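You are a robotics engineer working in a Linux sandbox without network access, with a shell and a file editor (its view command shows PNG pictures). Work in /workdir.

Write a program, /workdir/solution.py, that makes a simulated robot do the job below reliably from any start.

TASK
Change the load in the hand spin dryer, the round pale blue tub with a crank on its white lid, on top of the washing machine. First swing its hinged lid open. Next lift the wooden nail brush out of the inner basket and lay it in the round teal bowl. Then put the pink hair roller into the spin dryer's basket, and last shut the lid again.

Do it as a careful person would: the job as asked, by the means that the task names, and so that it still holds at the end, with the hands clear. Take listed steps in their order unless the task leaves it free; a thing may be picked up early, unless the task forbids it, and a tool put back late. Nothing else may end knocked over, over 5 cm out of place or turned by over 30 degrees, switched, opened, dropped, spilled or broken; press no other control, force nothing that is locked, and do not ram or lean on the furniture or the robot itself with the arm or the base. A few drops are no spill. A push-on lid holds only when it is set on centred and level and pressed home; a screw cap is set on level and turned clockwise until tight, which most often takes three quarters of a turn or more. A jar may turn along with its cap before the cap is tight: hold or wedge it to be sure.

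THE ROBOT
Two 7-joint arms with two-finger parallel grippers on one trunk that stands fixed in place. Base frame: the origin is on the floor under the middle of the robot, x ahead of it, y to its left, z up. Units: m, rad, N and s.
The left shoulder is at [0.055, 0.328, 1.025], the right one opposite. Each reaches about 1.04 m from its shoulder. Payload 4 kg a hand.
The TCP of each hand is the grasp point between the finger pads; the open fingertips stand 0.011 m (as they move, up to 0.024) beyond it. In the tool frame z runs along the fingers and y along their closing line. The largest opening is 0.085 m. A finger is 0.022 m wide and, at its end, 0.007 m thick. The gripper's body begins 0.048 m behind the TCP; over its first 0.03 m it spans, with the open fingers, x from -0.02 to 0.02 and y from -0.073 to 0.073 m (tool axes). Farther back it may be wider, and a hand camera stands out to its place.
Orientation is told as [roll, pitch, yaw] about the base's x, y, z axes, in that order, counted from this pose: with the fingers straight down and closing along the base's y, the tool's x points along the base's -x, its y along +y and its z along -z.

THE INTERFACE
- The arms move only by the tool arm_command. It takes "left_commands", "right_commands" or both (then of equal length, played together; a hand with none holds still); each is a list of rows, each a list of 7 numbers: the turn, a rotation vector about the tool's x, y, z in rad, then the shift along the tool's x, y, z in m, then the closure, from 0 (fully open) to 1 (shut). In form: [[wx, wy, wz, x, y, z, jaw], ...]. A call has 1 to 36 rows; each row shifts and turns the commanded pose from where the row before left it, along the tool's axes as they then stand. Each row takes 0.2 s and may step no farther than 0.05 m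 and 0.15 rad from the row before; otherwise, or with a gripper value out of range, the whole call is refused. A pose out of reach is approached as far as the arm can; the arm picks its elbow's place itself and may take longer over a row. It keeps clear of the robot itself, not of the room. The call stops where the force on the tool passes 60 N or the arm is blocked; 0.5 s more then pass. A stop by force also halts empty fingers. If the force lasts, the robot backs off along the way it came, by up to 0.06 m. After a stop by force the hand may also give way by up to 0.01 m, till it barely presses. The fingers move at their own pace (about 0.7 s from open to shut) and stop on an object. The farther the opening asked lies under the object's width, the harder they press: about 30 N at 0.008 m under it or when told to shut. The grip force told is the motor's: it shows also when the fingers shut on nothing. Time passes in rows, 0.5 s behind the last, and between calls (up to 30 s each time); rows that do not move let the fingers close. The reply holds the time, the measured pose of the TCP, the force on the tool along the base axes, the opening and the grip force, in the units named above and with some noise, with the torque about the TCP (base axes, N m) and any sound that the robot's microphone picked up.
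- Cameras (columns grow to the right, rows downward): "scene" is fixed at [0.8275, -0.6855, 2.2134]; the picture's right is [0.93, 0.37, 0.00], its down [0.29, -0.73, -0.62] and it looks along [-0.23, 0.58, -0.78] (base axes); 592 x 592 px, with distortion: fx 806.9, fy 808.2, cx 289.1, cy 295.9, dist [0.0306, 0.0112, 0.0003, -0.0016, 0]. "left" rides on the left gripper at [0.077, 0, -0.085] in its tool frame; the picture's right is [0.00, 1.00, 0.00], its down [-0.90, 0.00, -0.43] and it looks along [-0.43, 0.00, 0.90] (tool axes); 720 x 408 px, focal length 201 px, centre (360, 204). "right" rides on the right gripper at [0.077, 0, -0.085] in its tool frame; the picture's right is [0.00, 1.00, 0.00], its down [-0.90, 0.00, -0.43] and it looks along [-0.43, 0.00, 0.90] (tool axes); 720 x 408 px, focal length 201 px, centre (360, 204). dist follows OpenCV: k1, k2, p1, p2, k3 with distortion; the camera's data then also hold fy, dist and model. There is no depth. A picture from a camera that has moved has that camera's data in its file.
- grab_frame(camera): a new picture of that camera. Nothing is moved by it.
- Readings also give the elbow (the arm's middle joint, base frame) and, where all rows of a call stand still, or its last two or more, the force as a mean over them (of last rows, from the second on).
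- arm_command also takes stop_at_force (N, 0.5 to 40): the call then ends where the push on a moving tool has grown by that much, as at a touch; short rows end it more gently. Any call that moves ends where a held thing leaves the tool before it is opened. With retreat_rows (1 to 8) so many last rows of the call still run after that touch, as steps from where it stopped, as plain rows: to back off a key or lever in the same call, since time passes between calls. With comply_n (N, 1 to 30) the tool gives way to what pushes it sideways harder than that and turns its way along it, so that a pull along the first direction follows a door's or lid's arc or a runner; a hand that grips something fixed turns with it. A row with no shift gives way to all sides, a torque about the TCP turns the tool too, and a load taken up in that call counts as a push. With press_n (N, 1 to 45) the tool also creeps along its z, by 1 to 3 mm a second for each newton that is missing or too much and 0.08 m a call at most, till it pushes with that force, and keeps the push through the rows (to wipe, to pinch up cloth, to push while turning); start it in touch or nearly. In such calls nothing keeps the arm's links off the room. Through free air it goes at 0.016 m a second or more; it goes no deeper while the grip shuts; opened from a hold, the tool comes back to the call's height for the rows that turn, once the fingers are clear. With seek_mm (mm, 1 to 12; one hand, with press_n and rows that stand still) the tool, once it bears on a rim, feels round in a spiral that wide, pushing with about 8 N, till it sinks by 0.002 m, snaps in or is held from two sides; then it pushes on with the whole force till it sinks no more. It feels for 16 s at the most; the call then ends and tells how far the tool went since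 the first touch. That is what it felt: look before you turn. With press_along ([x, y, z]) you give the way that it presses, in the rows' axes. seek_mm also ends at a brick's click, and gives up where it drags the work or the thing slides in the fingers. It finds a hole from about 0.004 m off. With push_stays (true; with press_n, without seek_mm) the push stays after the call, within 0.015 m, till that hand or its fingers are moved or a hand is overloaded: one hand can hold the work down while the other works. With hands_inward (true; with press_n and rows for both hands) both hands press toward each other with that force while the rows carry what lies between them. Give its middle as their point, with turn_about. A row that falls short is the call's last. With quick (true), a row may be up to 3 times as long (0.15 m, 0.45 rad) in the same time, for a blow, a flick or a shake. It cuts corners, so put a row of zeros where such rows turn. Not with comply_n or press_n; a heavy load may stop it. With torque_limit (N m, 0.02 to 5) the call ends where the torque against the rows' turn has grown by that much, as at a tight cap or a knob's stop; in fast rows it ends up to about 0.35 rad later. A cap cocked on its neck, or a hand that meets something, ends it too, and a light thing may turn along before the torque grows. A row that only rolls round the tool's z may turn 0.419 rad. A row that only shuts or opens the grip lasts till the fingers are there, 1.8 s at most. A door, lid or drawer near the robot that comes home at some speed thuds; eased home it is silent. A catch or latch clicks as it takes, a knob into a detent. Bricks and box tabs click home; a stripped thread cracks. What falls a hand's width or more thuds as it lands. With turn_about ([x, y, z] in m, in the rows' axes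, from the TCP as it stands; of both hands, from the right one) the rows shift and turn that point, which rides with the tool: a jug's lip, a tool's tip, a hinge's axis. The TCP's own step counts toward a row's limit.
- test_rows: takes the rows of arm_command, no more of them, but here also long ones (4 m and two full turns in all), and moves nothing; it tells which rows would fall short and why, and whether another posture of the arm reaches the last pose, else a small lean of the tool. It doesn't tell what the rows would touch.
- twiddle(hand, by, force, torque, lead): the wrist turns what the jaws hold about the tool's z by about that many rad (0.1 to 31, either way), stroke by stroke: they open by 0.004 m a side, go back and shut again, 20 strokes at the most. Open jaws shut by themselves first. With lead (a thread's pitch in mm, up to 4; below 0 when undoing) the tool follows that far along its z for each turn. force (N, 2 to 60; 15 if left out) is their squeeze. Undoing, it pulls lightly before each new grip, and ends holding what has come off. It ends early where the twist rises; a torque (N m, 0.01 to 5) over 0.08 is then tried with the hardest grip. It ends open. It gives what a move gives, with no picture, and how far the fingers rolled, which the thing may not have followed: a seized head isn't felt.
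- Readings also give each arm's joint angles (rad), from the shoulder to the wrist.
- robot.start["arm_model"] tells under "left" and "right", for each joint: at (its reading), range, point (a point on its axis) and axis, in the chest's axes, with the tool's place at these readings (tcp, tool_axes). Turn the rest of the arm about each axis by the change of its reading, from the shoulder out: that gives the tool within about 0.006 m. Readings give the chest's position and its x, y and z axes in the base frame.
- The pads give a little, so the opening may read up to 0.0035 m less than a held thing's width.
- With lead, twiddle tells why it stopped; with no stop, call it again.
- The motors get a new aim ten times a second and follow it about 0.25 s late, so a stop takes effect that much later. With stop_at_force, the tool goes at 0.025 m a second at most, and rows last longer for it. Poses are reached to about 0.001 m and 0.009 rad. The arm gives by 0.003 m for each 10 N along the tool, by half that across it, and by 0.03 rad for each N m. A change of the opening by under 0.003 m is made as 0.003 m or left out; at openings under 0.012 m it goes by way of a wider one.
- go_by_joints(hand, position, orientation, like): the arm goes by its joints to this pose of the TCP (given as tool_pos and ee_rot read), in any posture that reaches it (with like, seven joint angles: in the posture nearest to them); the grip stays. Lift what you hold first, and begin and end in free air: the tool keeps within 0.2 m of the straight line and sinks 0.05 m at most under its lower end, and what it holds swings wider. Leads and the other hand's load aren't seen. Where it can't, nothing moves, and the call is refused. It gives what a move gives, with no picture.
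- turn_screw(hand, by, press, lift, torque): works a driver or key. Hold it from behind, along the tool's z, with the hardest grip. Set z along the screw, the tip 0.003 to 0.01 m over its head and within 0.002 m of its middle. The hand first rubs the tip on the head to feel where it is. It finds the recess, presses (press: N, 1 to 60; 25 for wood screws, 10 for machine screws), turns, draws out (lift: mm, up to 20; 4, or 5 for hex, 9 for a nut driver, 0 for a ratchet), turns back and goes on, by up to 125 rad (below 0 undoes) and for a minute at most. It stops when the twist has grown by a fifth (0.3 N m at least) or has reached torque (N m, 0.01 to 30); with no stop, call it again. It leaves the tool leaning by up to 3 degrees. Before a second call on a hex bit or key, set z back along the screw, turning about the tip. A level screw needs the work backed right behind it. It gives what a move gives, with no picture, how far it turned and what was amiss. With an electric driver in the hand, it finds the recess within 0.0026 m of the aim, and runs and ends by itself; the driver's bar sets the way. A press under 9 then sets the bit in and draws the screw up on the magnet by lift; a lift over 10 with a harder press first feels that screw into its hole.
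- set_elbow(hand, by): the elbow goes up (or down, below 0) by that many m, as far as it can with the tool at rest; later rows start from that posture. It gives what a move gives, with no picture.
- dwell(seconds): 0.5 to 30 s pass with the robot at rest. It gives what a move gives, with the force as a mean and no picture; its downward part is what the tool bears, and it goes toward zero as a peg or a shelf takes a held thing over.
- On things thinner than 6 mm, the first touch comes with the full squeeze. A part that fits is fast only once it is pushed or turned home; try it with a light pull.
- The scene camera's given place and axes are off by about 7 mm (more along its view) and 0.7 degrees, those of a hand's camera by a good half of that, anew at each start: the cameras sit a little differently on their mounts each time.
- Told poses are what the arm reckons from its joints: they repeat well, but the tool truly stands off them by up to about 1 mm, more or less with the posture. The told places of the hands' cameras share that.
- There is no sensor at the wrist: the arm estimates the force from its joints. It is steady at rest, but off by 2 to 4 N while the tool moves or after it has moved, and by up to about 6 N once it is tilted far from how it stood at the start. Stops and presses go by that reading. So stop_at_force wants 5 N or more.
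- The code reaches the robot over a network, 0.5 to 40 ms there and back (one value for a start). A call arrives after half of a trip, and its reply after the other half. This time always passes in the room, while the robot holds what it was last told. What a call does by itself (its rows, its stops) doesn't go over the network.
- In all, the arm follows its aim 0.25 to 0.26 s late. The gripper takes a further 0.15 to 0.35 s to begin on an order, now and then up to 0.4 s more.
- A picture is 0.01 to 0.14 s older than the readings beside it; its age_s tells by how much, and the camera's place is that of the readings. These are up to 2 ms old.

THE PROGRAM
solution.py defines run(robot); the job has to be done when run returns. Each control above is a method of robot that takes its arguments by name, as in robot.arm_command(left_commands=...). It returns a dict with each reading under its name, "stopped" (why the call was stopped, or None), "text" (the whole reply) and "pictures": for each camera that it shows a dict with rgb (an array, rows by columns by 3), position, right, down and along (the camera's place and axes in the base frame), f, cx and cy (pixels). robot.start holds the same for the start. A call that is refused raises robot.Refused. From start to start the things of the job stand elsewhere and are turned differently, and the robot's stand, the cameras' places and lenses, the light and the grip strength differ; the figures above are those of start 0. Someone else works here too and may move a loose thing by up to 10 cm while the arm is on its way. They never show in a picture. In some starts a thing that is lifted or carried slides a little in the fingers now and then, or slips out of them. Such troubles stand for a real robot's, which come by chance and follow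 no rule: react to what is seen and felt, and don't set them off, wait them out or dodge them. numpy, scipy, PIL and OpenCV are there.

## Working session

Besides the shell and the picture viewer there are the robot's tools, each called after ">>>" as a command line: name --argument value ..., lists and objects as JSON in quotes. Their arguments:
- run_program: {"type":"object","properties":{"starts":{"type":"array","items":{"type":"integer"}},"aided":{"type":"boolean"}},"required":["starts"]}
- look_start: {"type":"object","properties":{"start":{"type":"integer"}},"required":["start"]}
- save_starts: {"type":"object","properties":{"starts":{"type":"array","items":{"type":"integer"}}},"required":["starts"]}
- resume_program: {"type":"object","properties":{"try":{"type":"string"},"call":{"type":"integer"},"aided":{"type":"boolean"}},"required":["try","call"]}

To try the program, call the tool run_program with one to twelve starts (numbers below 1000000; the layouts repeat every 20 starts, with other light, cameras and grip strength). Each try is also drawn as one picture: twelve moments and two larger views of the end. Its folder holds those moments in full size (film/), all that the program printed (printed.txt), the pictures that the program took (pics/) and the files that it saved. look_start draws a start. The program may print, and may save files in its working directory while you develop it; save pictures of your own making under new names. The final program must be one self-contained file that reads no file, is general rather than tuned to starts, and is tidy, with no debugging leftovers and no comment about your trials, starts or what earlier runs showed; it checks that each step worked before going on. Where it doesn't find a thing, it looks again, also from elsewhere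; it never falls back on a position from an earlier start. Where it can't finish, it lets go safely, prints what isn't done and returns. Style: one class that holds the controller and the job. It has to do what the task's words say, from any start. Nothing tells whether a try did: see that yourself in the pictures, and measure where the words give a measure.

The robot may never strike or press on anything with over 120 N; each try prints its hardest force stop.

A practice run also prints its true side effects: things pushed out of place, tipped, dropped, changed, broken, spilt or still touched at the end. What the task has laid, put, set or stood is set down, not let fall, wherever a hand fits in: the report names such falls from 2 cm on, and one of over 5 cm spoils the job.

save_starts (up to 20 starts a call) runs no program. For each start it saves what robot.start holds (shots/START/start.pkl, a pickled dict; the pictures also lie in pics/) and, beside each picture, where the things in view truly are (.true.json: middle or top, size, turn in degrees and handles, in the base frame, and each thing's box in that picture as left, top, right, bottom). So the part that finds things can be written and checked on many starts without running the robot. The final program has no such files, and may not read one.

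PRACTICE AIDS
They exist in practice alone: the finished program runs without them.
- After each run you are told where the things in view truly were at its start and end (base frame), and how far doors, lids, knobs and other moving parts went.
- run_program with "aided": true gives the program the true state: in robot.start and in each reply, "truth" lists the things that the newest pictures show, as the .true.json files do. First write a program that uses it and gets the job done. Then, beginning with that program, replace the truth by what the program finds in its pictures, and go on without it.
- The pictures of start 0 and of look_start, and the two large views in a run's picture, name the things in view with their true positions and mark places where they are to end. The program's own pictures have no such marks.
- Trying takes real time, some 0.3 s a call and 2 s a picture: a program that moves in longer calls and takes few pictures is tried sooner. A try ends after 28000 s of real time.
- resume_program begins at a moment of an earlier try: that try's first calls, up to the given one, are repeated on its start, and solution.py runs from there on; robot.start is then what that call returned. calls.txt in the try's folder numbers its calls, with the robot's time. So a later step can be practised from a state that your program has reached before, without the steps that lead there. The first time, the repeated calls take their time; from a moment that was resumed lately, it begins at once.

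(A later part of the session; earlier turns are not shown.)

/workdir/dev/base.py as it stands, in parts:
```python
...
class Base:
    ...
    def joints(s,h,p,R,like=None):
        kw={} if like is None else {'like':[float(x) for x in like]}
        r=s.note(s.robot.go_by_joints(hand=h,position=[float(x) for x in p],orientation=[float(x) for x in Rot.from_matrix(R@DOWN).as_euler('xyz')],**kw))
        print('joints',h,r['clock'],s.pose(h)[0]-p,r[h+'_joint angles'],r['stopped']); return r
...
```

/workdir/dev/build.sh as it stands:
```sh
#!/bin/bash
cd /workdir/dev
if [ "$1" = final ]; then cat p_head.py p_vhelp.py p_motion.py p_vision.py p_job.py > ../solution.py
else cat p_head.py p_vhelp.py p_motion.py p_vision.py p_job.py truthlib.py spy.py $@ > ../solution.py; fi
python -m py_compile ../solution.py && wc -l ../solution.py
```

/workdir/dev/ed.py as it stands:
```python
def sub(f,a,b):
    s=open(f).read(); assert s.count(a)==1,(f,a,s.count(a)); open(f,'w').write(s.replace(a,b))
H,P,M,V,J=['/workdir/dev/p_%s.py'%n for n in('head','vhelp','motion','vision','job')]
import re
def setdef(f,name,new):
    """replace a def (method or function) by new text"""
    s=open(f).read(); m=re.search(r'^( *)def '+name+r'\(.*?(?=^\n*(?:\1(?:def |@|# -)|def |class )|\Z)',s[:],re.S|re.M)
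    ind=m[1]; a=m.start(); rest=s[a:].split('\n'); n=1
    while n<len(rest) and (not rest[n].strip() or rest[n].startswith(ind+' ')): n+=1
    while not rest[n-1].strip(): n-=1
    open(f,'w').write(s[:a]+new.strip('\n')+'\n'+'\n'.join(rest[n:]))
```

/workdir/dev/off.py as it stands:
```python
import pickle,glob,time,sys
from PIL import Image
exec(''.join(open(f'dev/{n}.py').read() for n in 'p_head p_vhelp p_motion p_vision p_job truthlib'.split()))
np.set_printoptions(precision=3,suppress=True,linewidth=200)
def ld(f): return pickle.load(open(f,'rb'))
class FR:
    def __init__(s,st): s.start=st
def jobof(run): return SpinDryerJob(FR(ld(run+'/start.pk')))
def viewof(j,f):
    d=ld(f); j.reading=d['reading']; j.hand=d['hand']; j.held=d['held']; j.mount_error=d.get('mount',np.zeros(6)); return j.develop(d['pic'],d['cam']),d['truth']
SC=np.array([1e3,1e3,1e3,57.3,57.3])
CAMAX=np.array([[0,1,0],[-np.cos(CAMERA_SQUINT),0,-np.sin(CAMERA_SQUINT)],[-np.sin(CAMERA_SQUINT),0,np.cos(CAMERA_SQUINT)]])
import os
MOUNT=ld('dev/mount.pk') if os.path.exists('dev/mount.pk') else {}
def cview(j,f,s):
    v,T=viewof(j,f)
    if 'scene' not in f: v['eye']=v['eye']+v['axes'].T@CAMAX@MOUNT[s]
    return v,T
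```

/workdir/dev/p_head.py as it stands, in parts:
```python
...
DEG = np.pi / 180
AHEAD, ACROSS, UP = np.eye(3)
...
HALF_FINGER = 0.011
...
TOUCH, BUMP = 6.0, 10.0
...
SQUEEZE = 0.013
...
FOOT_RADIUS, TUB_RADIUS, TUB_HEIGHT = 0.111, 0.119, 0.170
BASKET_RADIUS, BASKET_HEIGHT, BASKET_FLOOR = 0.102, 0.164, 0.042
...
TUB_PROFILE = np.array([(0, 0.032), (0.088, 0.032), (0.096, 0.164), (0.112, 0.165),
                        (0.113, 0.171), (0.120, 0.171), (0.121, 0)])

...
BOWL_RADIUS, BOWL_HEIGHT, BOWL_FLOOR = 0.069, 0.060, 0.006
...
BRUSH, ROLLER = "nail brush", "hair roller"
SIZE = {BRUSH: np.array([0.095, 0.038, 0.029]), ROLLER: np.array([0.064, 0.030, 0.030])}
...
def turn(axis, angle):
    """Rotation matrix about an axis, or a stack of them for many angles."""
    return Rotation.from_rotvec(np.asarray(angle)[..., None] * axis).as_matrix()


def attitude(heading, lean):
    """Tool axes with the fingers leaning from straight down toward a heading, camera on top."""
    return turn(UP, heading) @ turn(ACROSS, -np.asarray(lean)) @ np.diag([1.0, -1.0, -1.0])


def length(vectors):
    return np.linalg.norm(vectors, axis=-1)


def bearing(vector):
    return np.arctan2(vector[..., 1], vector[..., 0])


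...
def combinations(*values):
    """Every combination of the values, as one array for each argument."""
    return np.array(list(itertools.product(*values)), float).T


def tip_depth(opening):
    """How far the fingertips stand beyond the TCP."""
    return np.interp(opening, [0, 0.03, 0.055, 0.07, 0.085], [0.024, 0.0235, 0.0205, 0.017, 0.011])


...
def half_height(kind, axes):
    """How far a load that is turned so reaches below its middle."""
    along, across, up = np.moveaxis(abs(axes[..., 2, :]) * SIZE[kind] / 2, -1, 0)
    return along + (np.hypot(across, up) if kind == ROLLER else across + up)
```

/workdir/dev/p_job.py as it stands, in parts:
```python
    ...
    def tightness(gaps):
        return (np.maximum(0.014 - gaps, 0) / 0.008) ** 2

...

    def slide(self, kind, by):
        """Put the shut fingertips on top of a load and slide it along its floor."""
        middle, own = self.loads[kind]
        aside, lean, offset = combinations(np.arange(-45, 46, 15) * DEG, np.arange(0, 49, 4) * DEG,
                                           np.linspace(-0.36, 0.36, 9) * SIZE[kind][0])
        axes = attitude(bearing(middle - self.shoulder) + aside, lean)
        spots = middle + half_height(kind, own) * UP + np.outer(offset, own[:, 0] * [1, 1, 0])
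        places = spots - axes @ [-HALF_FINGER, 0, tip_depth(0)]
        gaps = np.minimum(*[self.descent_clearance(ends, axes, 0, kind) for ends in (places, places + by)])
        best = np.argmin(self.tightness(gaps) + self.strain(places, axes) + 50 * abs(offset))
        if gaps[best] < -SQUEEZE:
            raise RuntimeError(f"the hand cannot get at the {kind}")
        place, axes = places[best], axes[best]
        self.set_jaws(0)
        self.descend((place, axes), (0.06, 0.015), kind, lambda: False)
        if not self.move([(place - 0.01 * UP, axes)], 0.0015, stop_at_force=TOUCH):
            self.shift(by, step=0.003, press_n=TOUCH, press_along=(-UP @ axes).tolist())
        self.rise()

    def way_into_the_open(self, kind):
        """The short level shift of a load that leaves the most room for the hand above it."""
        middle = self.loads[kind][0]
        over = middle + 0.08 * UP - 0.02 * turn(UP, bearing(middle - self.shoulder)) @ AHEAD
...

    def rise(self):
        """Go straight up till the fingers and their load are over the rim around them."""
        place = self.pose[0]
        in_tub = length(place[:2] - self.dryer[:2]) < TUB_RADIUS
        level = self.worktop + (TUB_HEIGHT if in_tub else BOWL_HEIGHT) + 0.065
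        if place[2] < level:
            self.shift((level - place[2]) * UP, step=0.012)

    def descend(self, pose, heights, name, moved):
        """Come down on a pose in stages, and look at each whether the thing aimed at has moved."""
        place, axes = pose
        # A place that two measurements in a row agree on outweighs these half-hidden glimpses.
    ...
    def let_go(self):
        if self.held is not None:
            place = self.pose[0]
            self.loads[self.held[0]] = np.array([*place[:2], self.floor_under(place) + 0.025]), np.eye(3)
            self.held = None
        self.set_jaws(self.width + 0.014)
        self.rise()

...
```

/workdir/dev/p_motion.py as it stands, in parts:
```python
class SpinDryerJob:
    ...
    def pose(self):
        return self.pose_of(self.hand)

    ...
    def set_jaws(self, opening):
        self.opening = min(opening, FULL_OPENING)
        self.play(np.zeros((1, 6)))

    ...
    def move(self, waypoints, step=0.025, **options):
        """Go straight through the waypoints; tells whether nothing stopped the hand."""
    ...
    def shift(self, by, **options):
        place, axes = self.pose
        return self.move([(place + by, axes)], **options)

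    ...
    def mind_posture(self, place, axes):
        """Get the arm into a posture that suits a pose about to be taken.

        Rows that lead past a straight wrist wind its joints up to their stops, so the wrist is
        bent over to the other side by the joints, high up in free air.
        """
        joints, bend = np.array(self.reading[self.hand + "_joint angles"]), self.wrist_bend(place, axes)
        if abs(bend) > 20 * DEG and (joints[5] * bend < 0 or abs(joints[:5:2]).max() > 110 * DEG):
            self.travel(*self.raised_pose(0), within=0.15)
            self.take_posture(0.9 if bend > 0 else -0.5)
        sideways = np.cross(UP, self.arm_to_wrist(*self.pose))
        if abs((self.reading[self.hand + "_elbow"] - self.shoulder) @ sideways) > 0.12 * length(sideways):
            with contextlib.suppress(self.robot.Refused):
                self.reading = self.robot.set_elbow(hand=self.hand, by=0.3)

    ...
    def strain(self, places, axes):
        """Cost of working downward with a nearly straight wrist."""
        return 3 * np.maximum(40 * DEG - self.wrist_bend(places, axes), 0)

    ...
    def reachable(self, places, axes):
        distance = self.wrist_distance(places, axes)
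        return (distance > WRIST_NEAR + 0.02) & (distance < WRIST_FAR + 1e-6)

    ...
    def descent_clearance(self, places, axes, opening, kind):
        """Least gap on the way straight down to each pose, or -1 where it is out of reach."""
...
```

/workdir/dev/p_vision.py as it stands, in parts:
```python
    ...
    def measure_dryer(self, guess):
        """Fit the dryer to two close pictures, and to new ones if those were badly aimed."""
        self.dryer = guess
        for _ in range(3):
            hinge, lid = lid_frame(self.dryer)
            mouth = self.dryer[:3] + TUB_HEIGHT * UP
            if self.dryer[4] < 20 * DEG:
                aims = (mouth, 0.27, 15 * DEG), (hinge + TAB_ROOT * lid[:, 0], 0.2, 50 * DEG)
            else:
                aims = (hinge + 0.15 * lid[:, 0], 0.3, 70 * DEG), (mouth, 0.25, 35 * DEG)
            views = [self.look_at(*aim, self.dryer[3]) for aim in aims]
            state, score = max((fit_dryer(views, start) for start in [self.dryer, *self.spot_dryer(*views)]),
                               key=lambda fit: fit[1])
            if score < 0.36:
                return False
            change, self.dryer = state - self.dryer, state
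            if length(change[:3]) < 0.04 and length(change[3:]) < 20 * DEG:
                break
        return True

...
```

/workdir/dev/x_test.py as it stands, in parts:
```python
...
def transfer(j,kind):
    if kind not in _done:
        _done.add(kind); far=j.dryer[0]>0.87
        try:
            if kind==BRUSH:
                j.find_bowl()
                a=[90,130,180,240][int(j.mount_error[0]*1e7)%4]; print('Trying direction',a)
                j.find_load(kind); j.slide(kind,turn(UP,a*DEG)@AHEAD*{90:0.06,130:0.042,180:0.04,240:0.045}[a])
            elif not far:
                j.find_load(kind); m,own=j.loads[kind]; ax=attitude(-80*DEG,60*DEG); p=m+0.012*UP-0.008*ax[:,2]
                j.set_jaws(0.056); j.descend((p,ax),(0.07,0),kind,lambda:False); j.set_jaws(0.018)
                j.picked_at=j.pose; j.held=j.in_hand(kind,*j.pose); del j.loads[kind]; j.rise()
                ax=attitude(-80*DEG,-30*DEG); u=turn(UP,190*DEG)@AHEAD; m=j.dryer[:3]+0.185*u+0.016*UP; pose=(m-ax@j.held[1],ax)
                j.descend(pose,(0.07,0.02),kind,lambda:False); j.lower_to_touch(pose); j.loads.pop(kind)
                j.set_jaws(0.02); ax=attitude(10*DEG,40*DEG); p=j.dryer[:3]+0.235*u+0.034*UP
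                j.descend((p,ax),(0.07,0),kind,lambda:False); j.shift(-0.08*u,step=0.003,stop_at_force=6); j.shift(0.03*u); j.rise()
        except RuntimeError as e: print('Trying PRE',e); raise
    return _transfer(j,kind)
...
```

```bash
cd /workdir && awk '/Done: open/,/Done: put/' runs/019_start81/log.txt | grep -v -E 'look_|fit_dryer|fit_load|drift' | sed -E 's/\|q.*\|//; s/ B\[[^]]*\]//; s/STOP stopped in row/ST/' | cut -c1-215
```

```text
Done: open the lid.
  = find_bowl ('err', array([-0.5, -0.4, -0.2]))
Trying direction 180
  = find_load ('nail brush', 'err', array([ 0. ,  0.1, -0.7]), array([ 1.  , -0.03,  0.  ]), array([ 1.  , -0.05,  0.  ]))
#34 69.1 slide/set_jaws n1 p[0.631 0.288 1.103] lean35 F[ 0.  1. -1.] w0.0 g30.2  D[0.763 0.208 0.859] 94.0 N[0.763 0.207 0.916] R[0.53 0.286 0.891] 
#35 72.0 slide/descend/travel n11 p[0.771 0.209 1.016] lean10 F[0. 0. 0.] w0.0 g30.2  D[0.763 0.208 0.859] 94.0 N[0.763 0.207 0.916] R[0.53 0.286 0.891] 
#36 74.5 slide/descend n10 p[0.77  0.208 0.97 ] lean8 F[0. 0. 1.] w0.0 g29.9  D[0.763 0.208 0.859] 94.0 N[0.763 0.207 0.916] R[0.53 0.286 0.891] 
#37 78.0 slide n17 p[0.77  0.208 0.956] lean8 F[-0. -0.  1.] w0.0 g30.0  D[0.763 0.208 0.859] 94.0 N[0.763 0.207 0.916] R[0.53 0.286 0.891] ST 15 (left hand): the force on the tool changed by as much as was asked; t
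#38 81.3 slide/shift n14 p[0.731 0.208 0.956] lean8 F[3. 1. 6.] w0.0 g29.1  D[0.763 0.208 0.859] 94.0 N[0.725 0.209 0.916] R[0.53 0.286 0.891] 
#39 84.4 slide/rise/shift n12 p[0.731 0.208 1.09 ] lean10 F[ 0.  0. -1.] w0.0 g29.8  D[0.763 0.208 0.859] 94.0 N[0.725 0.208 0.916] R[0.53 0.286 0.891] 
  = find_bowl ('err', array([-1.2, -0.8, -0.2]))
  = find_load ('nail brush', 'err', array([ 0.6, -0.1, -0.7]), array([ 1.  , -0.04, -0.  ]), array([ 1.  , -0.05,  0.  ]))
  = plan_grasp ((array([ 0.0248, -0.0011,  0.0175]), array([ 0.07, -0.  , -1.  ])), np.float64(0.064), 'gap', array([0.0097]))
#48 97.8 pick_up/set_jaws n1 p[0.634 0.211 1.102] lean35 F[1. 1. 1.] w0.0644 g0.0  D[0.763 0.208 0.859] 94.0 N[0.725 0.208 0.916] R[0.53 0.286 0.891] 
#49 100.5 pick_up/descend/travel n9 p[0.751 0.207 1.003] lean6 F[ 0. -0.  0.] w0.0644 g0.0  D[0.763 0.208 0.859] 94.0 N[0.725 0.208 0.916] R[0.53 0.286 0.891] 
#51 102.8 pick_up/descend n7 p[0.75  0.206 0.973] lean4 F[0. 0. 1.] w0.0644 g0.0  D[0.763 0.208 0.859] 94.0 N[0.725 0.208 0.916] R[0.53 0.286 0.891] 
#53 105.5 pick_up/descend n9 p[0.751 0.206 0.932] lean4 F[0. 0. 1.] w0.0644 g0.1  D[0.763 0.208 0.859] 94.0 N[0.725 0.208 0.916] R[0.53 0.286 0.891] 
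#55 107.2 pick_up/set_jaws n1 p[0.751 0.206 0.933] lean4 F[1. 0. 2.] w0.0379 g38.9  D[0.763 0.208 0.859] 94.0 N[0.724 0.207 0.916] R[0.53 0.286 0.891] 
#56 110.7 pick_up/rise/shift n14 p[0.75  0.206 1.094] lean14 F[-0.  1. -1.] w0.0379 g38.5  D[0.763 0.208 0.859] 94.0 N[0.727 0.207 1.073]t10 R[0.53 0.286 0.891] 
#57 116.6 set_down/descend/travel n26 p[ 0.568 -0.076  1.006] lean12 F[-0.  1.  1.] w0.0379 g38.6  D[0.763 0.208 0.859] 94.0 N[0.55 -0.06 0.986]t8 R[0.53 0.286 0.891] 
#60 118.8 set_down/descend n8 p[ 0.569 -0.075  0.97 ] lean12 F[ 0. -1.  0.] w0.0379 g38.9  D[0.763 0.208 0.859] 94.0 N[0.55 -0.06 0.95]t8 R[0.53 0.286 0.891] 
#63 121.1 set_down/descend n8 p[ 0.568 -0.076  0.931] lean12 F[1. 0. 1.] w0.0379 g38.9  D[0.763 0.208 0.859] 94.0 N[0.55 -0.061 0.911]t9 R[0.53 0.286 0.891] 
#66 126.2 set_down/lower_to_touch n25 p[ 0.57  -0.077  0.905] lean12 F[1. 0. 1.] w0.0379 g39.0  D[0.763 0.208 0.859] 94.0 N[0.551 -0.061 0.885]t8 R[0.53 0.286 0.891] ST 22 (left hand): the force on the tool changed 
#67 127.5 set_down/lower_to_touch/let_go/set_jaws n1 p[ 0.568 -0.076  0.905] lean12 F[1. 0. 1.] w0.0524 g0.0  D[0.763 0.208 0.859] 94.0 N[0.551 -0.061 0.879] R[0.53 0.286 0.891] 
#68 129.6 set_down/lower_to_touch/let_go/rise/shift n7 p[ 0.569 -0.077  0.984] lean12 F[-1. -1. -0.] w0.0524 g0.0  D[0.763 0.208 0.859] 94.0 N[0.551 -0.061 0.879] R[0.53 0.286 0.891] 
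Done: lay the nail brush in the bowl.
  = find_load ('hair roller', 'err', array([ 1.5, -0.3, -0.2]), array([-0., -0.,  1.]), array([0., 0., 1.]))
#79 146.7 set_jaws n1 p[0.544 0.334 1.002] lean5 F[ 0. -0.  1.] w0.0564 g0.0  D[0.763 0.208 0.859] 94.0 N[0.551 -0.061 0.879] R[0.53 0.286 0.891] 
#80 150.4 descend/travel n16 p[0.53  0.293 0.977] lean60 F[ 3. -2.  0.] w0.0564 g0.1  D[0.763 0.208 0.859] 94.0 N[0.551 -0.061 0.879] R[0.53 0.286 0.891] 
#81 153.9 descend n15 p[0.53  0.292 0.906] lean60 F[ 3. -0.  0.] w0.0564 g0.0  D[0.763 0.208 0.859] 94.0 N[0.551 -0.061 0.879] R[0.53 0.286 0.891] 
#82 155.2 set_jaws n1 p[0.53  0.292 0.906] lean60 F[ 4. -1.  1.] w0.0316 g38.4  D[0.763 0.208 0.859] 94.0 N[0.551 -0.061 0.879] R[0.531 0.286 0.892] 
#83 157.2 rise/shift n7 p[0.53  0.291 0.984] lean60 F[ 3. -2. -1.] w0.0316 g38.5  D[0.763 0.208 0.859] 94.0 N[0.551 -0.061 0.879] R[0.531 0.285 0.97] 
#84 161.5 descend/travel n19 p[0.588 0.161 0.95 ] lean30 F[-1.  0.  0.] w0.0316 g38.9  D[0.763 0.208 0.859] 94.0 N[0.551 -0.061 0.879] R[0.586 0.174 0.945]t91 
#85 164.2 descend n10 p[0.587 0.161 0.9  ] lean30 F[-1.  1.  1.] w0.0316 g38.5  D[0.763 0.208 0.859] 94.0 N[0.551 -0.061 0.879] R[0.585 0.174 0.894]t90 
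#86 167.3 lower_to_touch n21 p[0.586 0.161 0.886] lean30 F[-1. -0.  3.] w0.0316 g38.9  D[0.763 0.208 0.859] 94.0 N[0.551 -0.061 0.879] R[0.584 0.174 0.88]t90 ST 13 (left hand): the force on the tool changed by as mu
#87 168.5 lower_to_touch/let_go/set_jaws n1 p[0.586 0.161 0.886] lean30 F[-1.  0.  2.] w0.0461 g0.1  D[0.763 0.208 0.859] 94.0 N[0.551 -0.061 0.879] R[0.58 0.174 0.873]t90 
#88 170.8 lower_to_touch/let_go/rise/shift n9 p[0.586 0.161 0.984] lean30 F[-2. -0.  0.] w0.0461 g0.0  D[0.763 0.208 0.859] 94.0 N[0.551 -0.061 0.879] R[0.58 0.174 0.873]t90 
#89 171.9 set_jaws n1 p[0.586 0.16  0.984] lean30 F[-1. -0.  0.] w0.02 g0.1  D[0.763 0.208 0.859] 94.0 N[0.551 -0.061 0.879] R[0.58 0.174 0.873]t90 
#90 176.5 descend/travel n20 p[0.535 0.168 0.964] lean40 F[-0.  1.  1.] w0.02 g0.0  D[0.763 0.208 0.859] 94.0 N[0.551 -0.061 0.879] R[0.58 0.174 0.873]t90 
#91 180.0 descend n15 p[0.534 0.166 0.892] lean40 F[-1.  2.  0.] w0.02 g0.2  D[0.763 0.208 0.859] 94.0 N[0.551 -0.061 0.879] R[0.58 0.174 0.873]t90 
#92 185.7 shift n27 p[0.604 0.178 0.892] lean40 F[0. 2. 0.] w0.02 g0.2  D[0.767 0.207 0.859] 94.0 N[0.551 -0.061 0.879] R[0.642 0.185 0.873]t90 ST 26 (left hand): the force on the tool changed by as much as was aske
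#93 186.6 shift n2 p[0.574 0.173 0.892] lean40 F[1. 2. 0.] w0.02 g0.1  D[0.767 0.207 0.859] 94.0 N[0.551 -0.061 0.879] R[0.642 0.185 0.873]t90 
#94 188.7 rise/shift n8 p[0.574 0.173 0.984] lean40 F[-1.  1. -1.] w0.02 g0.0  D[0.767 0.207 0.859] 94.0 N[0.551 -0.061 0.879] R[0.642 0.185 0.873]t90 
  = find_load ('hair roller', 'err', array([-1.2, -0.1,  0.8]), array([-0.16,  0.99, -0.  ]), array([0.98, 0.17, 0.  ]))
  = plan_grasp ((array([-0.0051, -0.0008,  0.0099]), array([ 0.69,  0.11, -0.72])), 0.085, 'gap', array([0.0041]))
#102 202.0 pick_up/set_jaws n1 p[0.54  0.083 0.98 ] lean55 F[-2.  1. -0.] w0.0853 g0.1  D[0.767 0.207 0.859] 94.0 N[0.551 -0.061 0.879] R[0.642 0.185 0.873]t90 
#103 204.0 pick_up/descend/travel n7 p[0.635 0.184 0.955] lean44 F[-1.  0.  1.] w0.0853 g0.1  D[0.767 0.207 0.859] 94.0 N[0.551 -0.061 0.879] R[0.642 0.185 0.873]t90 
#105 206.4 pick_up/descend n7 p[0.636 0.184 0.924] lean44 F[-1.  0.  1.] w0.0853 g0.0  D[0.767 0.207 0.859] 94.0 N[0.551 -0.061 0.879] R[0.642 0.185 0.873]t90 
#107 208.9 pick_up/descend n8 p[0.635 0.185 0.884] lean44 F[-0.  1.  0.] w0.0853 g0.0  D[0.767 0.207 0.859] 94.0 N[0.551 -0.061 0.879] R[0.642 0.185 0.873]t90 
#109 211.2 pick_up/set_jaws n1 p[0.636 0.184 0.884] lean44 F[-1.  1.  0.] w0.064 g37.9  D[0.767 0.207 0.859] 94.0 N[0.551 -0.061 0.879] R[0.642 0.186 0.873]t90 
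#110 213.8 pick_up/rise/shift n9 p[0.636 0.184 0.966] lean44 F[-1.  1. -1.] w0.0192 g4.9  D[0.777 0.208 0.859] 94.0 N[0.551 -0.061 0.879] R[0.606 0.176 0.873]t90 ST 8 (left hand): the held thing left the tool; the c
#111 214.7 set_down/descend/travel n13 p[0.635 0.185 1.004] lean44 F[0. 1. 0.] w0.0181 g0.0  D[0.781 0.209 0.859] 93.6 N[0.551 -0.061 0.879] R[0.606 0.176 0.873]t90 ST 2 (left hand): the held thing left the tool; th
Trying again: the hair roller slipped out of the fingers.
#112 215.7 recover/let_go/set_jaws n1 p[0.635 0.185 1.004] lean44 F[-0.  1.  0.] w0.0321 g0.2  D[0.781 0.209 0.859] 93.6 N[0.551 -0.061 0.879] R[0.606 0.176 0.873]t90 
  = find_load ('hair roller', 'err', array([-0.2,  0.2,  0.8]), array([-0.13,  0.99,  0.  ]), array([-0.99, -0.12,  0.  ]))
  = plan_grasp ((array([-0.0039, -0.0005,  0.0104]), array([ 0.53,  0.07, -0.85])), 0.085, 'gap', array([0.0126]))
#118 228.6 pick_up/set_jaws n1 p[0.55  0.187 0.991] lean15 F[-1.  0.  1.] w0.0853 g0.1  D[0.781 0.209 0.859] 93.6 N[0.551 -0.061 0.879] R[0.606 0.176 0.873]t90 
#119 230.6 pick_up/descend/travel n6 p[0.602 0.176 0.954] lean32 F[-0.  0.  0.] w0.0853 g0.0  D[0.781 0.209 0.859] 93.6 N[0.551 -0.061 0.879] R[0.606 0.176 0.873]t90 
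#121 232.7 pick_up/descend n6 p[0.602 0.176 0.924] lean32 F[1. 1. 0.] w0.0853 g0.0  D[0.781 0.209 0.859] 93.6 N[0.551 -0.061 0.879] R[0.606 0.176 0.873]t90 
#123 235.3 pick_up/descend n8 p[0.602 0.175 0.884] lean32 F[-0.  1.  1.] w0.0853 g0.0  D[0.781 0.209 0.859] 93.6 N[0.551 -0.061 0.879] R[0.606 0.176 0.873]t90 
#125 237.7 pick_up/set_jaws n1 p[0.603 0.176 0.884] lean32 F[ 0.  1. -0.] w0.064 g38.2  D[0.781 0.209 0.859] 93.6 N[0.551 -0.061 0.879] R[0.606 0.176 0.873]t90 
#126 239.2 pick_up/rise/shift n9 p[0.602 0.175 0.947] lean32 F[-0.  2. -1.] w0.0536 g0.1  D[0.781 0.209 0.859] 93.6 N[0.551 -0.061 0.879] R[0.615 0.178 0.873]t90 ST 6 (left hand): the held thing left the tool; the c
Trying again: the hair roller slipped out of the fingers.
#127 240.7 recover/let_go/set_jaws n1 p[0.603 0.175 0.947] lean32 F[-0.  2. -2.] w0.0685 g0.0  D[0.781 0.209 0.859] 93.6 N[0.551 -0.061 0.879] R[0.615 0.178 0.873]t90 
#128 242.0 recover/let_go/rise/shift n4 p[0.603 0.175 0.984] lean32 F[-1.  1. -2.] w0.0685 g0.0  D[0.781 0.209 0.859] 93.6 N[0.551 -0.061 0.879] R[0.615 0.178 0.873]t90 
  = find_load ('hair roller', 'err', array([ 0.9, -1. ,  0.8]), array([ 0.08, -1.  ,  0.  ]), array([-1.  , -0.09,  0.  ]))
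  = plan_grasp ((array([-0.0043, -0.0004,  0.0104]), array([ 0.59,  0.05, -0.81])), 0.085, 'gap', array([0.0117]))
#134 254.4 pick_up/set_jaws n1 p[0.577 0.292 0.978] lean45 F[ 3. -1.  1.] w0.0853 g0.1  D[0.781 0.209 0.859] 93.6 N[0.551 -0.061 0.879] R[0.615 0.178 0.873]t90 
#135 256.5 pick_up/descend/travel/mind_posture raise_elbow p[0.577 0.292 0.978] lean45 F[ 2. -1.  0.] w0.0853 g0.1  D[0.781 0.209 0.859] 93.6 N[0.551 -0.061 0.879] R[0.615 0.178 0.873]t90 
#136 262.6 pick_up/descend/travel n27 p[0.611 0.178 0.954] lean36 F[-0.  1.  1.] w0.0853 g0.0  D[0.781 0.209 0.859] 93.6 N[0.551 -0.061 0.879] R[0.615 0.178 0.873]t90 
#138 264.7 pick_up/descend n6 p[0.612 0.176 0.924] lean36 F[-0.  1.  1.] w0.0853 g0.1  D[0.781 0.209 0.859] 93.6 N[0.551 -0.061 0.879] R[0.615 0.178 0.873]t90 
#140 267.3 pick_up/descend n8 p[0.612 0.177 0.884] lean36 F[-0.  1.  1.] w0.0853 g0.1  D[0.781 0.209 0.859] 93.6 N[0.551 -0.061 0.879] R[0.615 0.178 0.873]t90 
#142 269.4 pick_up/set_jaws n1 p[0.612 0.177 0.885] lean36 F[-0.  1.  1.] w0.064 g38.4  D[0.781 0.209 0.859] 93.6 N[0.551 -0.061 0.879] R[0.615 0.177 0.873]t90 
#143 271.7 pick_up/rise/shift n9 p[0.612 0.178 0.984] lean36 F[ 0.  0. -1.] w0.064 g39.1  D[0.781 0.209 0.859] 93.6 N[0.551 -0.061 0.879] R[0.615 0.178 0.972]t90 
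#144 277.0 set_down/descend/travel n23 p[0.766 0.207 1.088] lean16 F[-0. -0. -0.] w0.064 g38.7  D[0.781 0.209 0.859] 93.6 N[0.551 -0.061 0.879] R[0.766 0.207 1.075]t89 
Trying again: the spin dryer has moved.
#146 278.1 recover/rise/shift n1 p[0.767 0.207 1.093] lean16 F[ 1.  1. -1.] w0.064 g38.6  D[0.781 0.209 0.859] 93.6 N[0.551 -0.061 0.879] R[0.766 0.207 1.08]t89 
  = find_dryer ('err', array([ 2. , -0.2,  0.2,  0.6, -0.6]))
#153 297.9 set_down/descend/travel/mind_posture/travel n18 p[ 0.646 -0.078  1.436] lean90 F[2. 1. 0.] w0.064 g37.8  D[0.781 0.209 0.859] 93.6 N[0.551 -0.061 0.879] R[0.657 -0.086 1.43]t90 
#154 301.2 set_down/descend/travel/mind_posture/take_posture  p[ 0.548 -0.01   1.195] lean38 F[ 1. -0.  1.] w0.064 g37.4  D[0.781 0.209 0.859] 93.6 N[0.551 -0.061 0.879] R[0.552 -0.012 1.18]t90 
#155 306.3 set_down/descend/travel n22 p[0.785 0.209 1.088] lean19 F[-1.  0. -0.] w0.064 g37.7  D[0.781 0.209 0.859] 93.6 N[0.551 -0.061 0.879] R[0.784 0.209 1.069]t90 
#157 309.6 set_down/descend n12 p[0.783 0.209 1.028] lean13 F[ 0.  1. -0.] w0.064 g37.8  D[0.781 0.209 0.859] 93.6 N[0.551 -0.061 0.879] R[0.78 0.209 1.009]t90 
#159 313.7 set_down/descend n16 p[0.784 0.209 0.954] lean12 F[0. 0. 2.] w0.064 g37.3  D[0.781 0.209 0.859] 93.6 N[0.551 -0.061 0.879] R[0.781 0.209 0.933]t90 
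#161 317.8 set_down/lower_to_touch n26 p[0.784 0.209 0.938] lean12 F[-1.  0.  2.] w0.064 g37.8  D[0.781 0.209 0.859] 93.6 N[0.551 -0.061 0.879] R[0.781 0.209 0.917]t90 ST 16 (left hand): the force on the tool change
#162 318.9 set_down/lower_to_touch/let_go/set_jaws n1 p[0.784 0.209 0.938] lean12 F[-1.  0.  1.] w0.078 g0.1  D[0.781 0.209 0.859] 93.6 N[0.551 -0.061 0.879] R[0.778 0.21 0.915]t90 
#163 322.2 set_down/lower_to_touch/let_go/rise/shift n14 p[0.783 0.209 1.093] lean19 F[ 0.  1. -0.] w0.078 g0.2  D[0.781 0.209 0.859] 93.6 N[0.551 -0.061 0.879] R[0.778 0.21 0.915]t90 
Done: put the hair roller into the basket.
```

```bash
cd /workdir && cat > dev/t20.py <<'E'
exec(open('/workdir/dev/off.py').read())
for n,d,b in (('017_start48',[0.903,0.217,0.857,0.05,94*DEG],[0.681,-0.088]),('016_start22',[0.79,-0.006,0.859,-0.12,94*DEG],[0.564,-0.262]),('017_start49',[0.808,0.175,0.846,-0.05,94*DEG],[0.596,-0.093])):
    j=jobof('runs/'+n); j.dryer=np.array(d); j.hand='right' if '22' in n else 'left'; j.bowl=np.array([*b,d[2]]); kind=BRUSH
    print(n,length((j.dryer[:3]-j.shoulder)[:2]))
    for yaw in (0,45,90):
      o=[]
      for a in range(60,301,30):
        ax=turn(UP,d[3]+yaw*DEG); u=turn(UP,a*DEG)@AHEAD
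        c=np.array([(x,y,0) for x in(-1,1) for y in(-1,1)])*(SIZE[BRUSH]/2-0.003)@ax.T
        r=max(r for r in np.arange(0,0.08,0.002) if length(c+r*u).max()<0.09)
        j.loads={BRUSH:(j.dryer[:3]+r*u+(BASKET_FLOOR+0.0145)*UP,ax)}
        middle,own=j.loads[kind]
        aside, lean, offset, side, roll = combinations(np.arange(-30, 31, 15) * DEG, np.arange(0, 45, 4) * DEG, np.linspace(-0.4, 0.4, 5) * SIZE[kind][0],(-0.01,0.01),np.array([-90,-45,0,45,90])*DEG)
        axes = attitude(bearing(middle - j.shoulder) + aside, lean)@turn(UP,roll)
        spots = middle + (half_height(kind, own)+abs(axes[:,2,:2])@[0.011,0.007])[:,None] * UP + np.outer(offset, own[:, 0])+np.outer(side,own[:,1])
        places = spots - axes[...,2]*0.024
        g=j.descent_clearance(places,axes,0,kind); i=np.argmax(g)
        o.append('%4.0f/%3.0f r%3.0f a%3.0f|'%(1e3*g[roll==0].max(),1e3*g[i],roll[i]/DEG,aside[i]/DEG))
      print('%2d'%yaw,''.join(o))
E
python dev/t20.py
```

```text
017_start48 0.8452597825520861
 0   10/ 14 r-45 a 15|   1/  7 r-45 a 30|  -6/  1 r 90 a 30|  -6/ -5 r 45 a 30|  -4/ -4 r  0 a 30|  -7/ -1 r-90 a-30|  -1/  8 r-90 a-15|   9/ 14 r 45 a-30|  16/ 17 r 45 a-30|
45    7/ 13 r-45 a 30|  -6/ -2 r-90 a 15| -15/ -2 r-90 a 30| -16/ -3 r 45 a 15|  -6/ -6 r 45 a 30|  -6/ -4 r-45 a-30|  -5/  0 r 45 a-15|   2/  7 r 45 a-15|  20/ 20 r 45 a-15|
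90   -3/  9 r 90 a  0|  -8/  0 r 90 a 15|  -5/ -3 r 45 a 15|  -5/ -5 r  0 a  0| -16/-12 r-45 a-30|  -8/ -4 r-45 a-30|  -8/ -1 r-45 a-30|  -5/  3 r-90 a-15|   5/ 12 r 45 a-15|
016_start22 0.7931380522960679
 0   23/ 28 r-45 a  0|  22/ 25 r-45 a 15|  17/ 23 r-45 a 30|   8/ 13 r 90 a 15|   4/  5 r 45 a 15|   0/  1 r-90 a-15|  -5/  1 r-90 a-30| -12/  0 r-90 a-30|   6/ 14 r-90 a-30|
45   24/ 25 r-45 a 15|  21/ 27 r-45 a 30|   3/ 12 r-45 a 30|   2/  8 r 90 a 30|   6/  6 r 90 a 15|   2/  3 r-45 a-15|   7/ 12 r-90 a-30|  10/ 15 r-90 a-15|  22/ 27 r 45 a-30|
90   24/ 29 r-45 a 15|  16/ 19 r-45 a 30|   1/  6 r 90 a 30|  -5/  1 r-90 a 30|  -9/ -3 r 45 a 30|  -3/ -1 r 45 a 15|  -1/  1 r-45 a 30|   6/ 11 r 45 a-15|  18/ 22 r 45 a-15|
017_start49 0.7585521076366475
 0   18/ 27 r-45 a 30|   1/ 12 r-45 a 30|  10/ 19 r 90 a 30|  15/ 16 r 45 a  0|  13/ 14 r 45 a 15|  19/ 19 r  0 a-30|  17/ 22 r 45 a-30|  18/ 19 r-90 a-30|  26/ 29 r 45 a-15|
45   18/ 22 r 90 a 30|   3/ 10 r 90 a 30|  -0/  5 r 45 a 30|   0/  7 r 45 a 15|   7/  9 r 45 a 30|  16/ 17 r-45 a  0|  23/ 27 r-45 a-15|  26/ 31 r 45 a-15|  28/ 30 r 45 a-15|
90   28/ 30 r-45 a 30|  19/ 20 r 90 a 30|   8/  9 r-45 a-30|   6/  7 r-45 a-30|   2/  2 r  0 a 15|   6/  7 r-45 a  0|   9/ 11 r-45 a-15|  23/ 24 r-45 a-30|  29/ 31 r 45 a-30|
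```

```bash
cd /workdir && python - <<'E'
exec(open('dev/ed.py').read())
setdef(J,'slide','''
    def slide(self, kind, by):
        """Put the shut fingertips on top of a load and slide it along its floor."""
        middle, own = self.loads[kind]
        aside, lean, roll, along, across = combinations(
            np.arange(-30, 31, 15) * DEG, np.arange(0, 45, 4) * DEG, np.arange(-90, 91, 45) * DEG,
            np.linspace(-0.4, 0.4, 5) * SIZE[kind][0], (-0.009, 0, 0.009))
        axes = attitude(bearing(middle - self.shoulder) + aside, lean) @ turn(UP, roll)
        offsets = np.column_stack([along, across]) @ turn(UP, -bearing(own[:, 0]))[:2]
        lowest = np.clip(-10 * axes[:, 2], -1, 1) * [HALF_FINGER, 0.007, tip_depth(0)]
        places = middle + half_height(kind, own) * UP + offsets - np.einsum("nij,nj->ni", axes, lowest)
        gaps = self.descent_clearance(places, axes, 0, kind) - ~self.reachable(places + by / 2, axes)
        best = np.argmin(self.tightness(gaps) + self.strain(places, axes) + 50 * length(offsets) + abs(roll))
        if gaps[best] < -SQUEEZE:
            raise RuntimeError(f"the hand cannot get at the {kind}")
        place, axes = places[best], axes[best]
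        self.set_jaws(0)
        self.descend((place, axes), (0.06, 0.015), kind, lambda: False)
        if not self.move([(place - 0.01 * UP, axes)], 0.0015, stop_at_force=TOUCH):
            self.shift(by, step=0.003, press_n=TOUCH, press_along=(-UP @ axes).tolist())
        self.rise()
''')
setdef(J,'rise','''
    def rise(self):
        """Go up till the fingers and their load are over the rim around them."""
        place = self.pose[0]
        outward = (place - self.dryer[:3]) * [1, 1, 0]
        beside_tub = length(outward) - TUB_RADIUS
        climb = self.worktop + (TUB_HEIGHT if beside_tub < 0 else BOWL_HEIGHT) + 0.065 - place[2]
        if climb > 0:
            # The tub widens upward, so a hand right beside it draws away as well.
            self.shift(climb * UP + 0.15 * outward * (0 < beside_tub < 0.03), step=0.012)
''')
sub(H,"(0.113, 0.171), (0.120, 0.171), (0.121, 0)])","(0.113, 0.171), (0.122, 0.171), (0.123, 0)])")
sub(V,'''            if self.dryer[4] < 20 * DEG:
                aims''','''            if self.held is not None:
                aims = (mouth, 0.24, 0), (mouth, 0.24, 20 * DEG)
            elif self.dryer[4] < 20 * DEG:
                aims''')
sub(M,'''        if abs(bend) > 20 * DEG and (joints[5] * bend < 0 or abs(joints[:5:2]).max() > 110 * DEG):
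''','''        wound_up = abs(joints[:5:2]).max() > (110 if self.held is None else 150) * DEG
        if abs(bend) > 20 * DEG and (joints[5] * bend < 0 or wound_up):
''')
E
sed -i 's/a=\[90,130,180,240\]\[int(j.mount_error\[0\]\*1e7)%4\]/a=[90,130,180,240][int(j.mount_error[0]*1e8)%4]/; s/j.find_load(kind); j.slide(kind,turn(UP,a\*DEG)@AHEAD\*{90:0.06,130:0.042,180:0.04,240:0.045}\[a\])/for _ in range(2): j.find_load(kind); j.slide(kind,turn(UP,a*DEG)@AHEAD*{90:0.03,130:0.021,180:0.02,240:0.023}[a])/' dev/x_test.py; dev/build.sh x_test.py
```

```text
1348 ../solution.py
```

>>> run_program --starts '[88,108,128,83]' --aided true

```text
start 88: the program ran to its end; ended at 361 s after 176 calls; force stops 0; side effects: none; picture: runs/020_start88/film.png
truly, at the start (base frame, m): hand spin dryer lid middle [0.901, 0.216, 1.037], turned to -0.0 degrees (shut 0.0, open 100.0); mixing bowl middle [0.681, -0.088, 0.89], turned -140.0 degrees; hair roller middle [0.671, 0.048, 0.891], turned 153.0 degrees; tumble dryer program dial middle [0.556, -0.519, 0.786], turned to -0.0 degrees (shut 0.0, open 315.0); washing machine soap drawer middle [0.623, 0.296, 0.779], slid to 0.0 (shut 0.0, open 0.2); tumble dryer water tank middle [0.629, -0.332, 0.778], slid to 0.0 (shut 0.0, open 0.2); washing machine program dial middle [0.542, 0.111, 0.786], turned to -0.0 degrees (shut 0.0, open 315.0); face cloth middle [0.732, -0.374, 0.865], its own corners [[0.683, -0.488, 0.863], [0.687, -0.488, 0.869], [0.677, -0.268, 0.868], [0.673, -0.269, 0.862]], 53% lying open
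truly, at the end (base frame, m): hand spin dryer lid middle [0.9, 0.218, 1.037], turned to -0.0 degrees (shut 0.0, open 100.0); nail brush middle [0.683, -0.088, 0.879], turned -34.0 degrees; mixing bowl middle [0.681, -0.088, 0.89], turned -140.0 degrees; spin dryer crank middle [0.865, 0.217, 1.062], turned to -0.0 degrees (shut 0.0, open 360.0); tumble dryer program dial middle [0.556, -0.519, 0.786], turned to -0.0 degrees (shut 0.0, open 315.0); tumble dryer water tank middle [0.629, -0.332, 0.778], slid to 0.0 (shut 0.0, open 0.2); face cloth middle [0.732, -0.374, 0.865], its own corners [[0.683, -0.488, 0.863], [0.687, -0.488, 0.869], [0.677, -0.268, 0.868], [0.673, -0.269, 0.862]], 53% lying open
truly, parts that move: hand spin dryer lid turns from 0 (shut) to 100 (open) degrees: -0 at the start, -0 to 93.6 on the way, -0 at the end; tumble dryer program dial turns from 0 (shut) to 315 (open) degrees: -0 at the start, -0 to -0 on the way, -0 at the end; washing machine soap drawer slides from 0 (shut) to 200 (open) mm: 0 at the start, 0 to 0 on the way, 0 at the end; tumble dryer water tank slides from 0 (shut) to 200 (open) mm: 0 at the start, 0 to 0 on the way, 0 at the end; washing machine program dial turns from 0 (shut) to 315 (open) degrees: -0 at the start, -0 to -0 on the way, -0 at the end; spin dryer crank turns from 0 (shut) to 360 (open) degrees: 0 at the start, 0 to 0 on the way, -0 at the end; spin dryer basket turns from 0 (shut) to 360 (open) degrees: -0 at the start, -0 to -0 on the way, -0 at the end; spin dryer basket turns from 0 (shut) to 360 (open) degrees: -0 at the start, -30.3 to 1.2 on the way, -28.6 at the end
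Trying direction 130
Trying again: the nail brush had to be slid into the open.

start 108: the program ran to its end; ended at 347 s after 176 calls; force stops 0; side effects: none; picture: runs/020_start108/film.png
truly, at the start (base frame, m): hand spin dryer lid middle [0.901, 0.216, 1.036], turned to -0.0 degrees (shut 0.0, open 100.0); mixing bowl middle [0.681, -0.088, 0.888], turned -140.0 degrees; hair roller middle [0.671, 0.048, 0.89], turned 153.0 degrees; tumble dryer program dial middle [0.556, -0.519, 0.785], turned to -0.0 degrees (shut 0.0, open 315.0); washing machine soap drawer middle [0.623, 0.296, 0.778], slid to 0.0 (shut 0.0, open 0.2); tumble dryer water tank middle [0.629, -0.332, 0.777], slid to 0.0 (shut 0.0, open 0.2); washing machine program dial middle [0.542, 0.111, 0.785], turned to -0.0 degrees (shut 0.0, open 315.0); face cloth middle [0.732, -0.374, 0.864], its own corners [[0.683, -0.488, 0.861], [0.687, -0.488, 0.868], [0.677, -0.268, 0.867], [0.673, -0.269, 0.861]], 53% lying open
truly, at the end (base frame, m): hand spin dryer lid middle [0.896, 0.214, 1.036], turned to -0.0 degrees (shut 0.0, open 100.0); nail brush middle [0.681, -0.08, 0.878], turned -7.0 degrees; mixing bowl middle [0.681, -0.088, 0.888], turned -140.0 degrees; spin dryer crank middle [0.862, 0.212, 1.061], turned to 0.0 degrees (shut 0.0, open 360.0); tumble dryer program dial middle [0.556, -0.519, 0.785], turned to -0.0 degrees (shut 0.0, open 315.0); tumble dryer water tank middle [0.629, -0.332, 0.777], slid to 0.0 (shut 0.0, open 0.2); face cloth middle [0.732, -0.374, 0.864], its own corners [[0.683, -0.488, 0.861], [0.687, -0.488, 0.868], [0.677, -0.268, 0.867], [0.673, -0.269, 0.861]], 53% lying open
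truly, parts that move: hand spin dryer lid turns from 0 (shut) to 100 (open) degrees: -0 at the start, -0 to 94.1 on the way, -0 at the end; tumble dryer program dial turns from 0 (shut) to 315 (open) degrees: -0 at the start, -0 to -0 on the way, -0 at the end; washing machine soap drawer slides from 0 (shut) to 200 (open) mm: 0 at the start, 0 to 0 on the way, 0 at the end; tumble dryer water tank slides from 0 (shut) to 200 (open) mm: 0 at the start, 0 to 0 on the way, 0 at the end; washing machine program dial turns from 0 (shut) to 315 (open) degrees: -0 at the start, -0 to -0 on the way, -0 at the end; spin dryer crank turns from 0 (shut) to 360 (open) degrees: 0 at the start, 0 to 0 on the way, 0 at the end; spin dryer basket turns from 0 (shut) to 360 (open) degrees: 0 at the start, -38.9 to 0 on the way, -1.2 at the end; spin dryer basket turns from 0 (shut) to 360 (open) degrees: 0 at the start, -38.9 to 0 on the way, -1.5 at the end
Trying direction 240
Trying again: the nail brush had to be slid into the open.

start 128: the program ran to its end; ended at 352 s after 175 calls; force stops 0; side effects: none; picture: runs/020_start128/film.png
truly, at the start (base frame, m): hand spin dryer lid middle [0.901, 0.216, 1.034], turned to -0.0 degrees (shut 0.0, open 100.0); mixing bowl middle [0.681, -0.088, 0.887], turned -140.0 degrees; hair roller middle [0.671, 0.048, 0.888], turned 153.0 degrees; tumble dryer program dial middle [0.556, -0.519, 0.783], turned to -0.0 degrees (shut 0.0, open 315.0); washing machine soap drawer middle [0.623, 0.296, 0.776], slid to 0.0 (shut 0.0, open 0.2); tumble dryer water tank middle [0.629, -0.332, 0.775], slid to 0.0 (shut 0.0, open 0.2); washing machine program dial middle [0.542, 0.111, 0.783], turned to -0.0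 degrees (shut 0.0, open 315.0); face cloth middle [0.732, -0.374, 0.862], its own corners [[0.683, -0.488, 0.86], [0.687, -0.488, 0.866], [0.677, -0.268, 0.865], [0.673, -0.269, 0.859]], 53% lying open
truly, at the end (base frame, m): hand spin dryer lid middle [0.894, 0.216, 1.034], turned to -0.0 degrees (shut 0.0, open 100.0); nail brush middle [0.67, -0.089, 0.876], turned 10.0 degrees; mixing bowl middle [0.675, -0.09, 0.887], turned -139.0 degrees; spin dryer crank middle [0.859, 0.214, 1.059], turned to 0.0 degrees (shut 0.0, open 360.0); tumble dryer program dial middle [0.556, -0.519, 0.783], turned to -0.0 degrees (shut 0.0, open 315.0); tumble dryer water tank middle [0.629, -0.332, 0.775], slid to 0.0 (shut 0.0, open 0.2); face cloth middle [0.732, -0.374, 0.862], its own corners [[0.683, -0.488, 0.86], [0.687, -0.488, 0.866], [0.677, -0.268, 0.865], [0.673, -0.269, 0.859]], 53% lying open
truly, parts that move: hand spin dryer lid turns from 0 (shut) to 100 (open) degrees: -0 at the start, -0 to 94.1 on the way, -0 at the end; tumble dryer program dial turns from 0 (shut) to 315 (open) degrees: -0 at the start, -0 to -0 on the way, -0 at the end; washing machine soap drawer slides from 0 (shut) to 200 (open) mm: 0 at the start, 0 to 0 on the way, 0 at the end; tumble dryer water tank slides from 0 (shut) to 200 (open) mm: 0 at the start, 0 to 0 on the way, 0 at the end; washing machine program dial turns from 0 (shut) to 315 (open) degrees: -0 at the start, -0 to -0 on the way, -0 at the end; spin dryer crank turns from 0 (shut) to 360 (open) degrees: 0 at the start, 0 to 0 on the way, 0 at the end; spin dryer basket turns from 0 (shut) to 360 (open) degrees: -0 at the start, -11.2 to -0 on the way, -10 at the end; spin dryer basket turns from 0 (shut) to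 360 (open) degrees: -0 at the start, -4.1 to 0.7 on the way, -3.9 at the end
Trying direction 180
Trying again: the nail brush had to be slid into the open.

start 83: the program ran to its end; ended at 594 s after 329 calls; force stops 0; side effects: none; picture: runs/020_start83/film.png
truly, at the start (base frame, m): hand spin dryer lid middle [0.778, 0.192, 1.018], turned to -0.0 degrees (shut 0.0, open 100.0); mixing bowl middle [0.587, -0.088, 0.87], turned 0.0 degrees; hair roller middle [0.627, 0.178, 0.872], turned 20.0 degrees; spin dryer crank middle [0.744, 0.192, 1.043], turned to 0.0 degrees (shut 0.0, open 360.0); tumble dryer water tank middle [0.581, -0.392, 0.759], slid to 0.0 (shut 0.0, open 0.2); face cloth middle [0.682, -0.44, 0.846], its own corners [[0.627, -0.551, 0.843], [0.631, -0.551, 0.85], [0.632, -0.331, 0.849], [0.628, -0.331, 0.843]], 53% lying open; washing machine soap drawer middle [0.608, 0.235, 0.76], slid to 0.0 (shut 0.0, open 0.2)
truly, at the end (base frame, m): hand spin dryer lid middle [0.784, 0.181, 1.018], turned to -0.0 degrees (shut 0.0, open 100.0); nail brush middle [0.58, -0.084, 0.86], turned -38.0 degrees; mixing bowl middle [0.584, -0.087, 0.87], turned 1.0 degrees; spin dryer crank middle [0.75, 0.178, 1.043], turned to 0.0 degrees (shut 0.0, open 360.0); tumble dryer water tank middle [0.581, -0.392, 0.759], slid to 0.0 (shut 0.0, open 0.2); face cloth middle [0.682, -0.44, 0.846], its own corners [[0.627, -0.551, 0.843], [0.631, -0.551, 0.85], [0.632, -0.331, 0.849], [0.628, -0.331, 0.843]], 53% lying open
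truly, parts that move: hand spin dryer lid turns from 0 (shut) to 100 (open) degrees: -0 at the start, -0 to 94.3 on the way, -0 at the end; spin dryer crank turns from 0 (shut) to 360 (open) degrees: 0 at the start, 0 to 0 on the way, 0 at the end; tumble dryer water tank slides from 0 (shut) to 200 (open) mm: 0 at the start, 0 to 0 on the way, 0 at the end; washing machine soap drawer slides from 0 (shut) to 200 (open) mm: 0 at the start, 0 to 0 on the way, 0 at the end; washing machine program dial turns from 0 (shut) to 315 (open) degrees: -0 at the start, -0 to -0 on the way, -0 at the end; spin dryer basket turns from 0 (shut) to 360 (open) degrees: -0 at the start, -3.5 to -0 on the way, -3.4 at the end; spin dryer basket turns from 0 (shut) to 360 (open) degrees: -0 at the start, -0.2 to -0 on the way, -0.2 at the end; spin dryer basket turns from 0 (shut) to 360 (open) degrees: -1.9 at the start, -1.9 to -1.9 on the way, -1.9 at the end
Trying direction 180
Trying again: the hair roller had to be slid into the open.
Trying again: the hair roller has moved.
Trying again: the hair roller had to be slid into the open.
Trying again: the spin dryer has moved.
```

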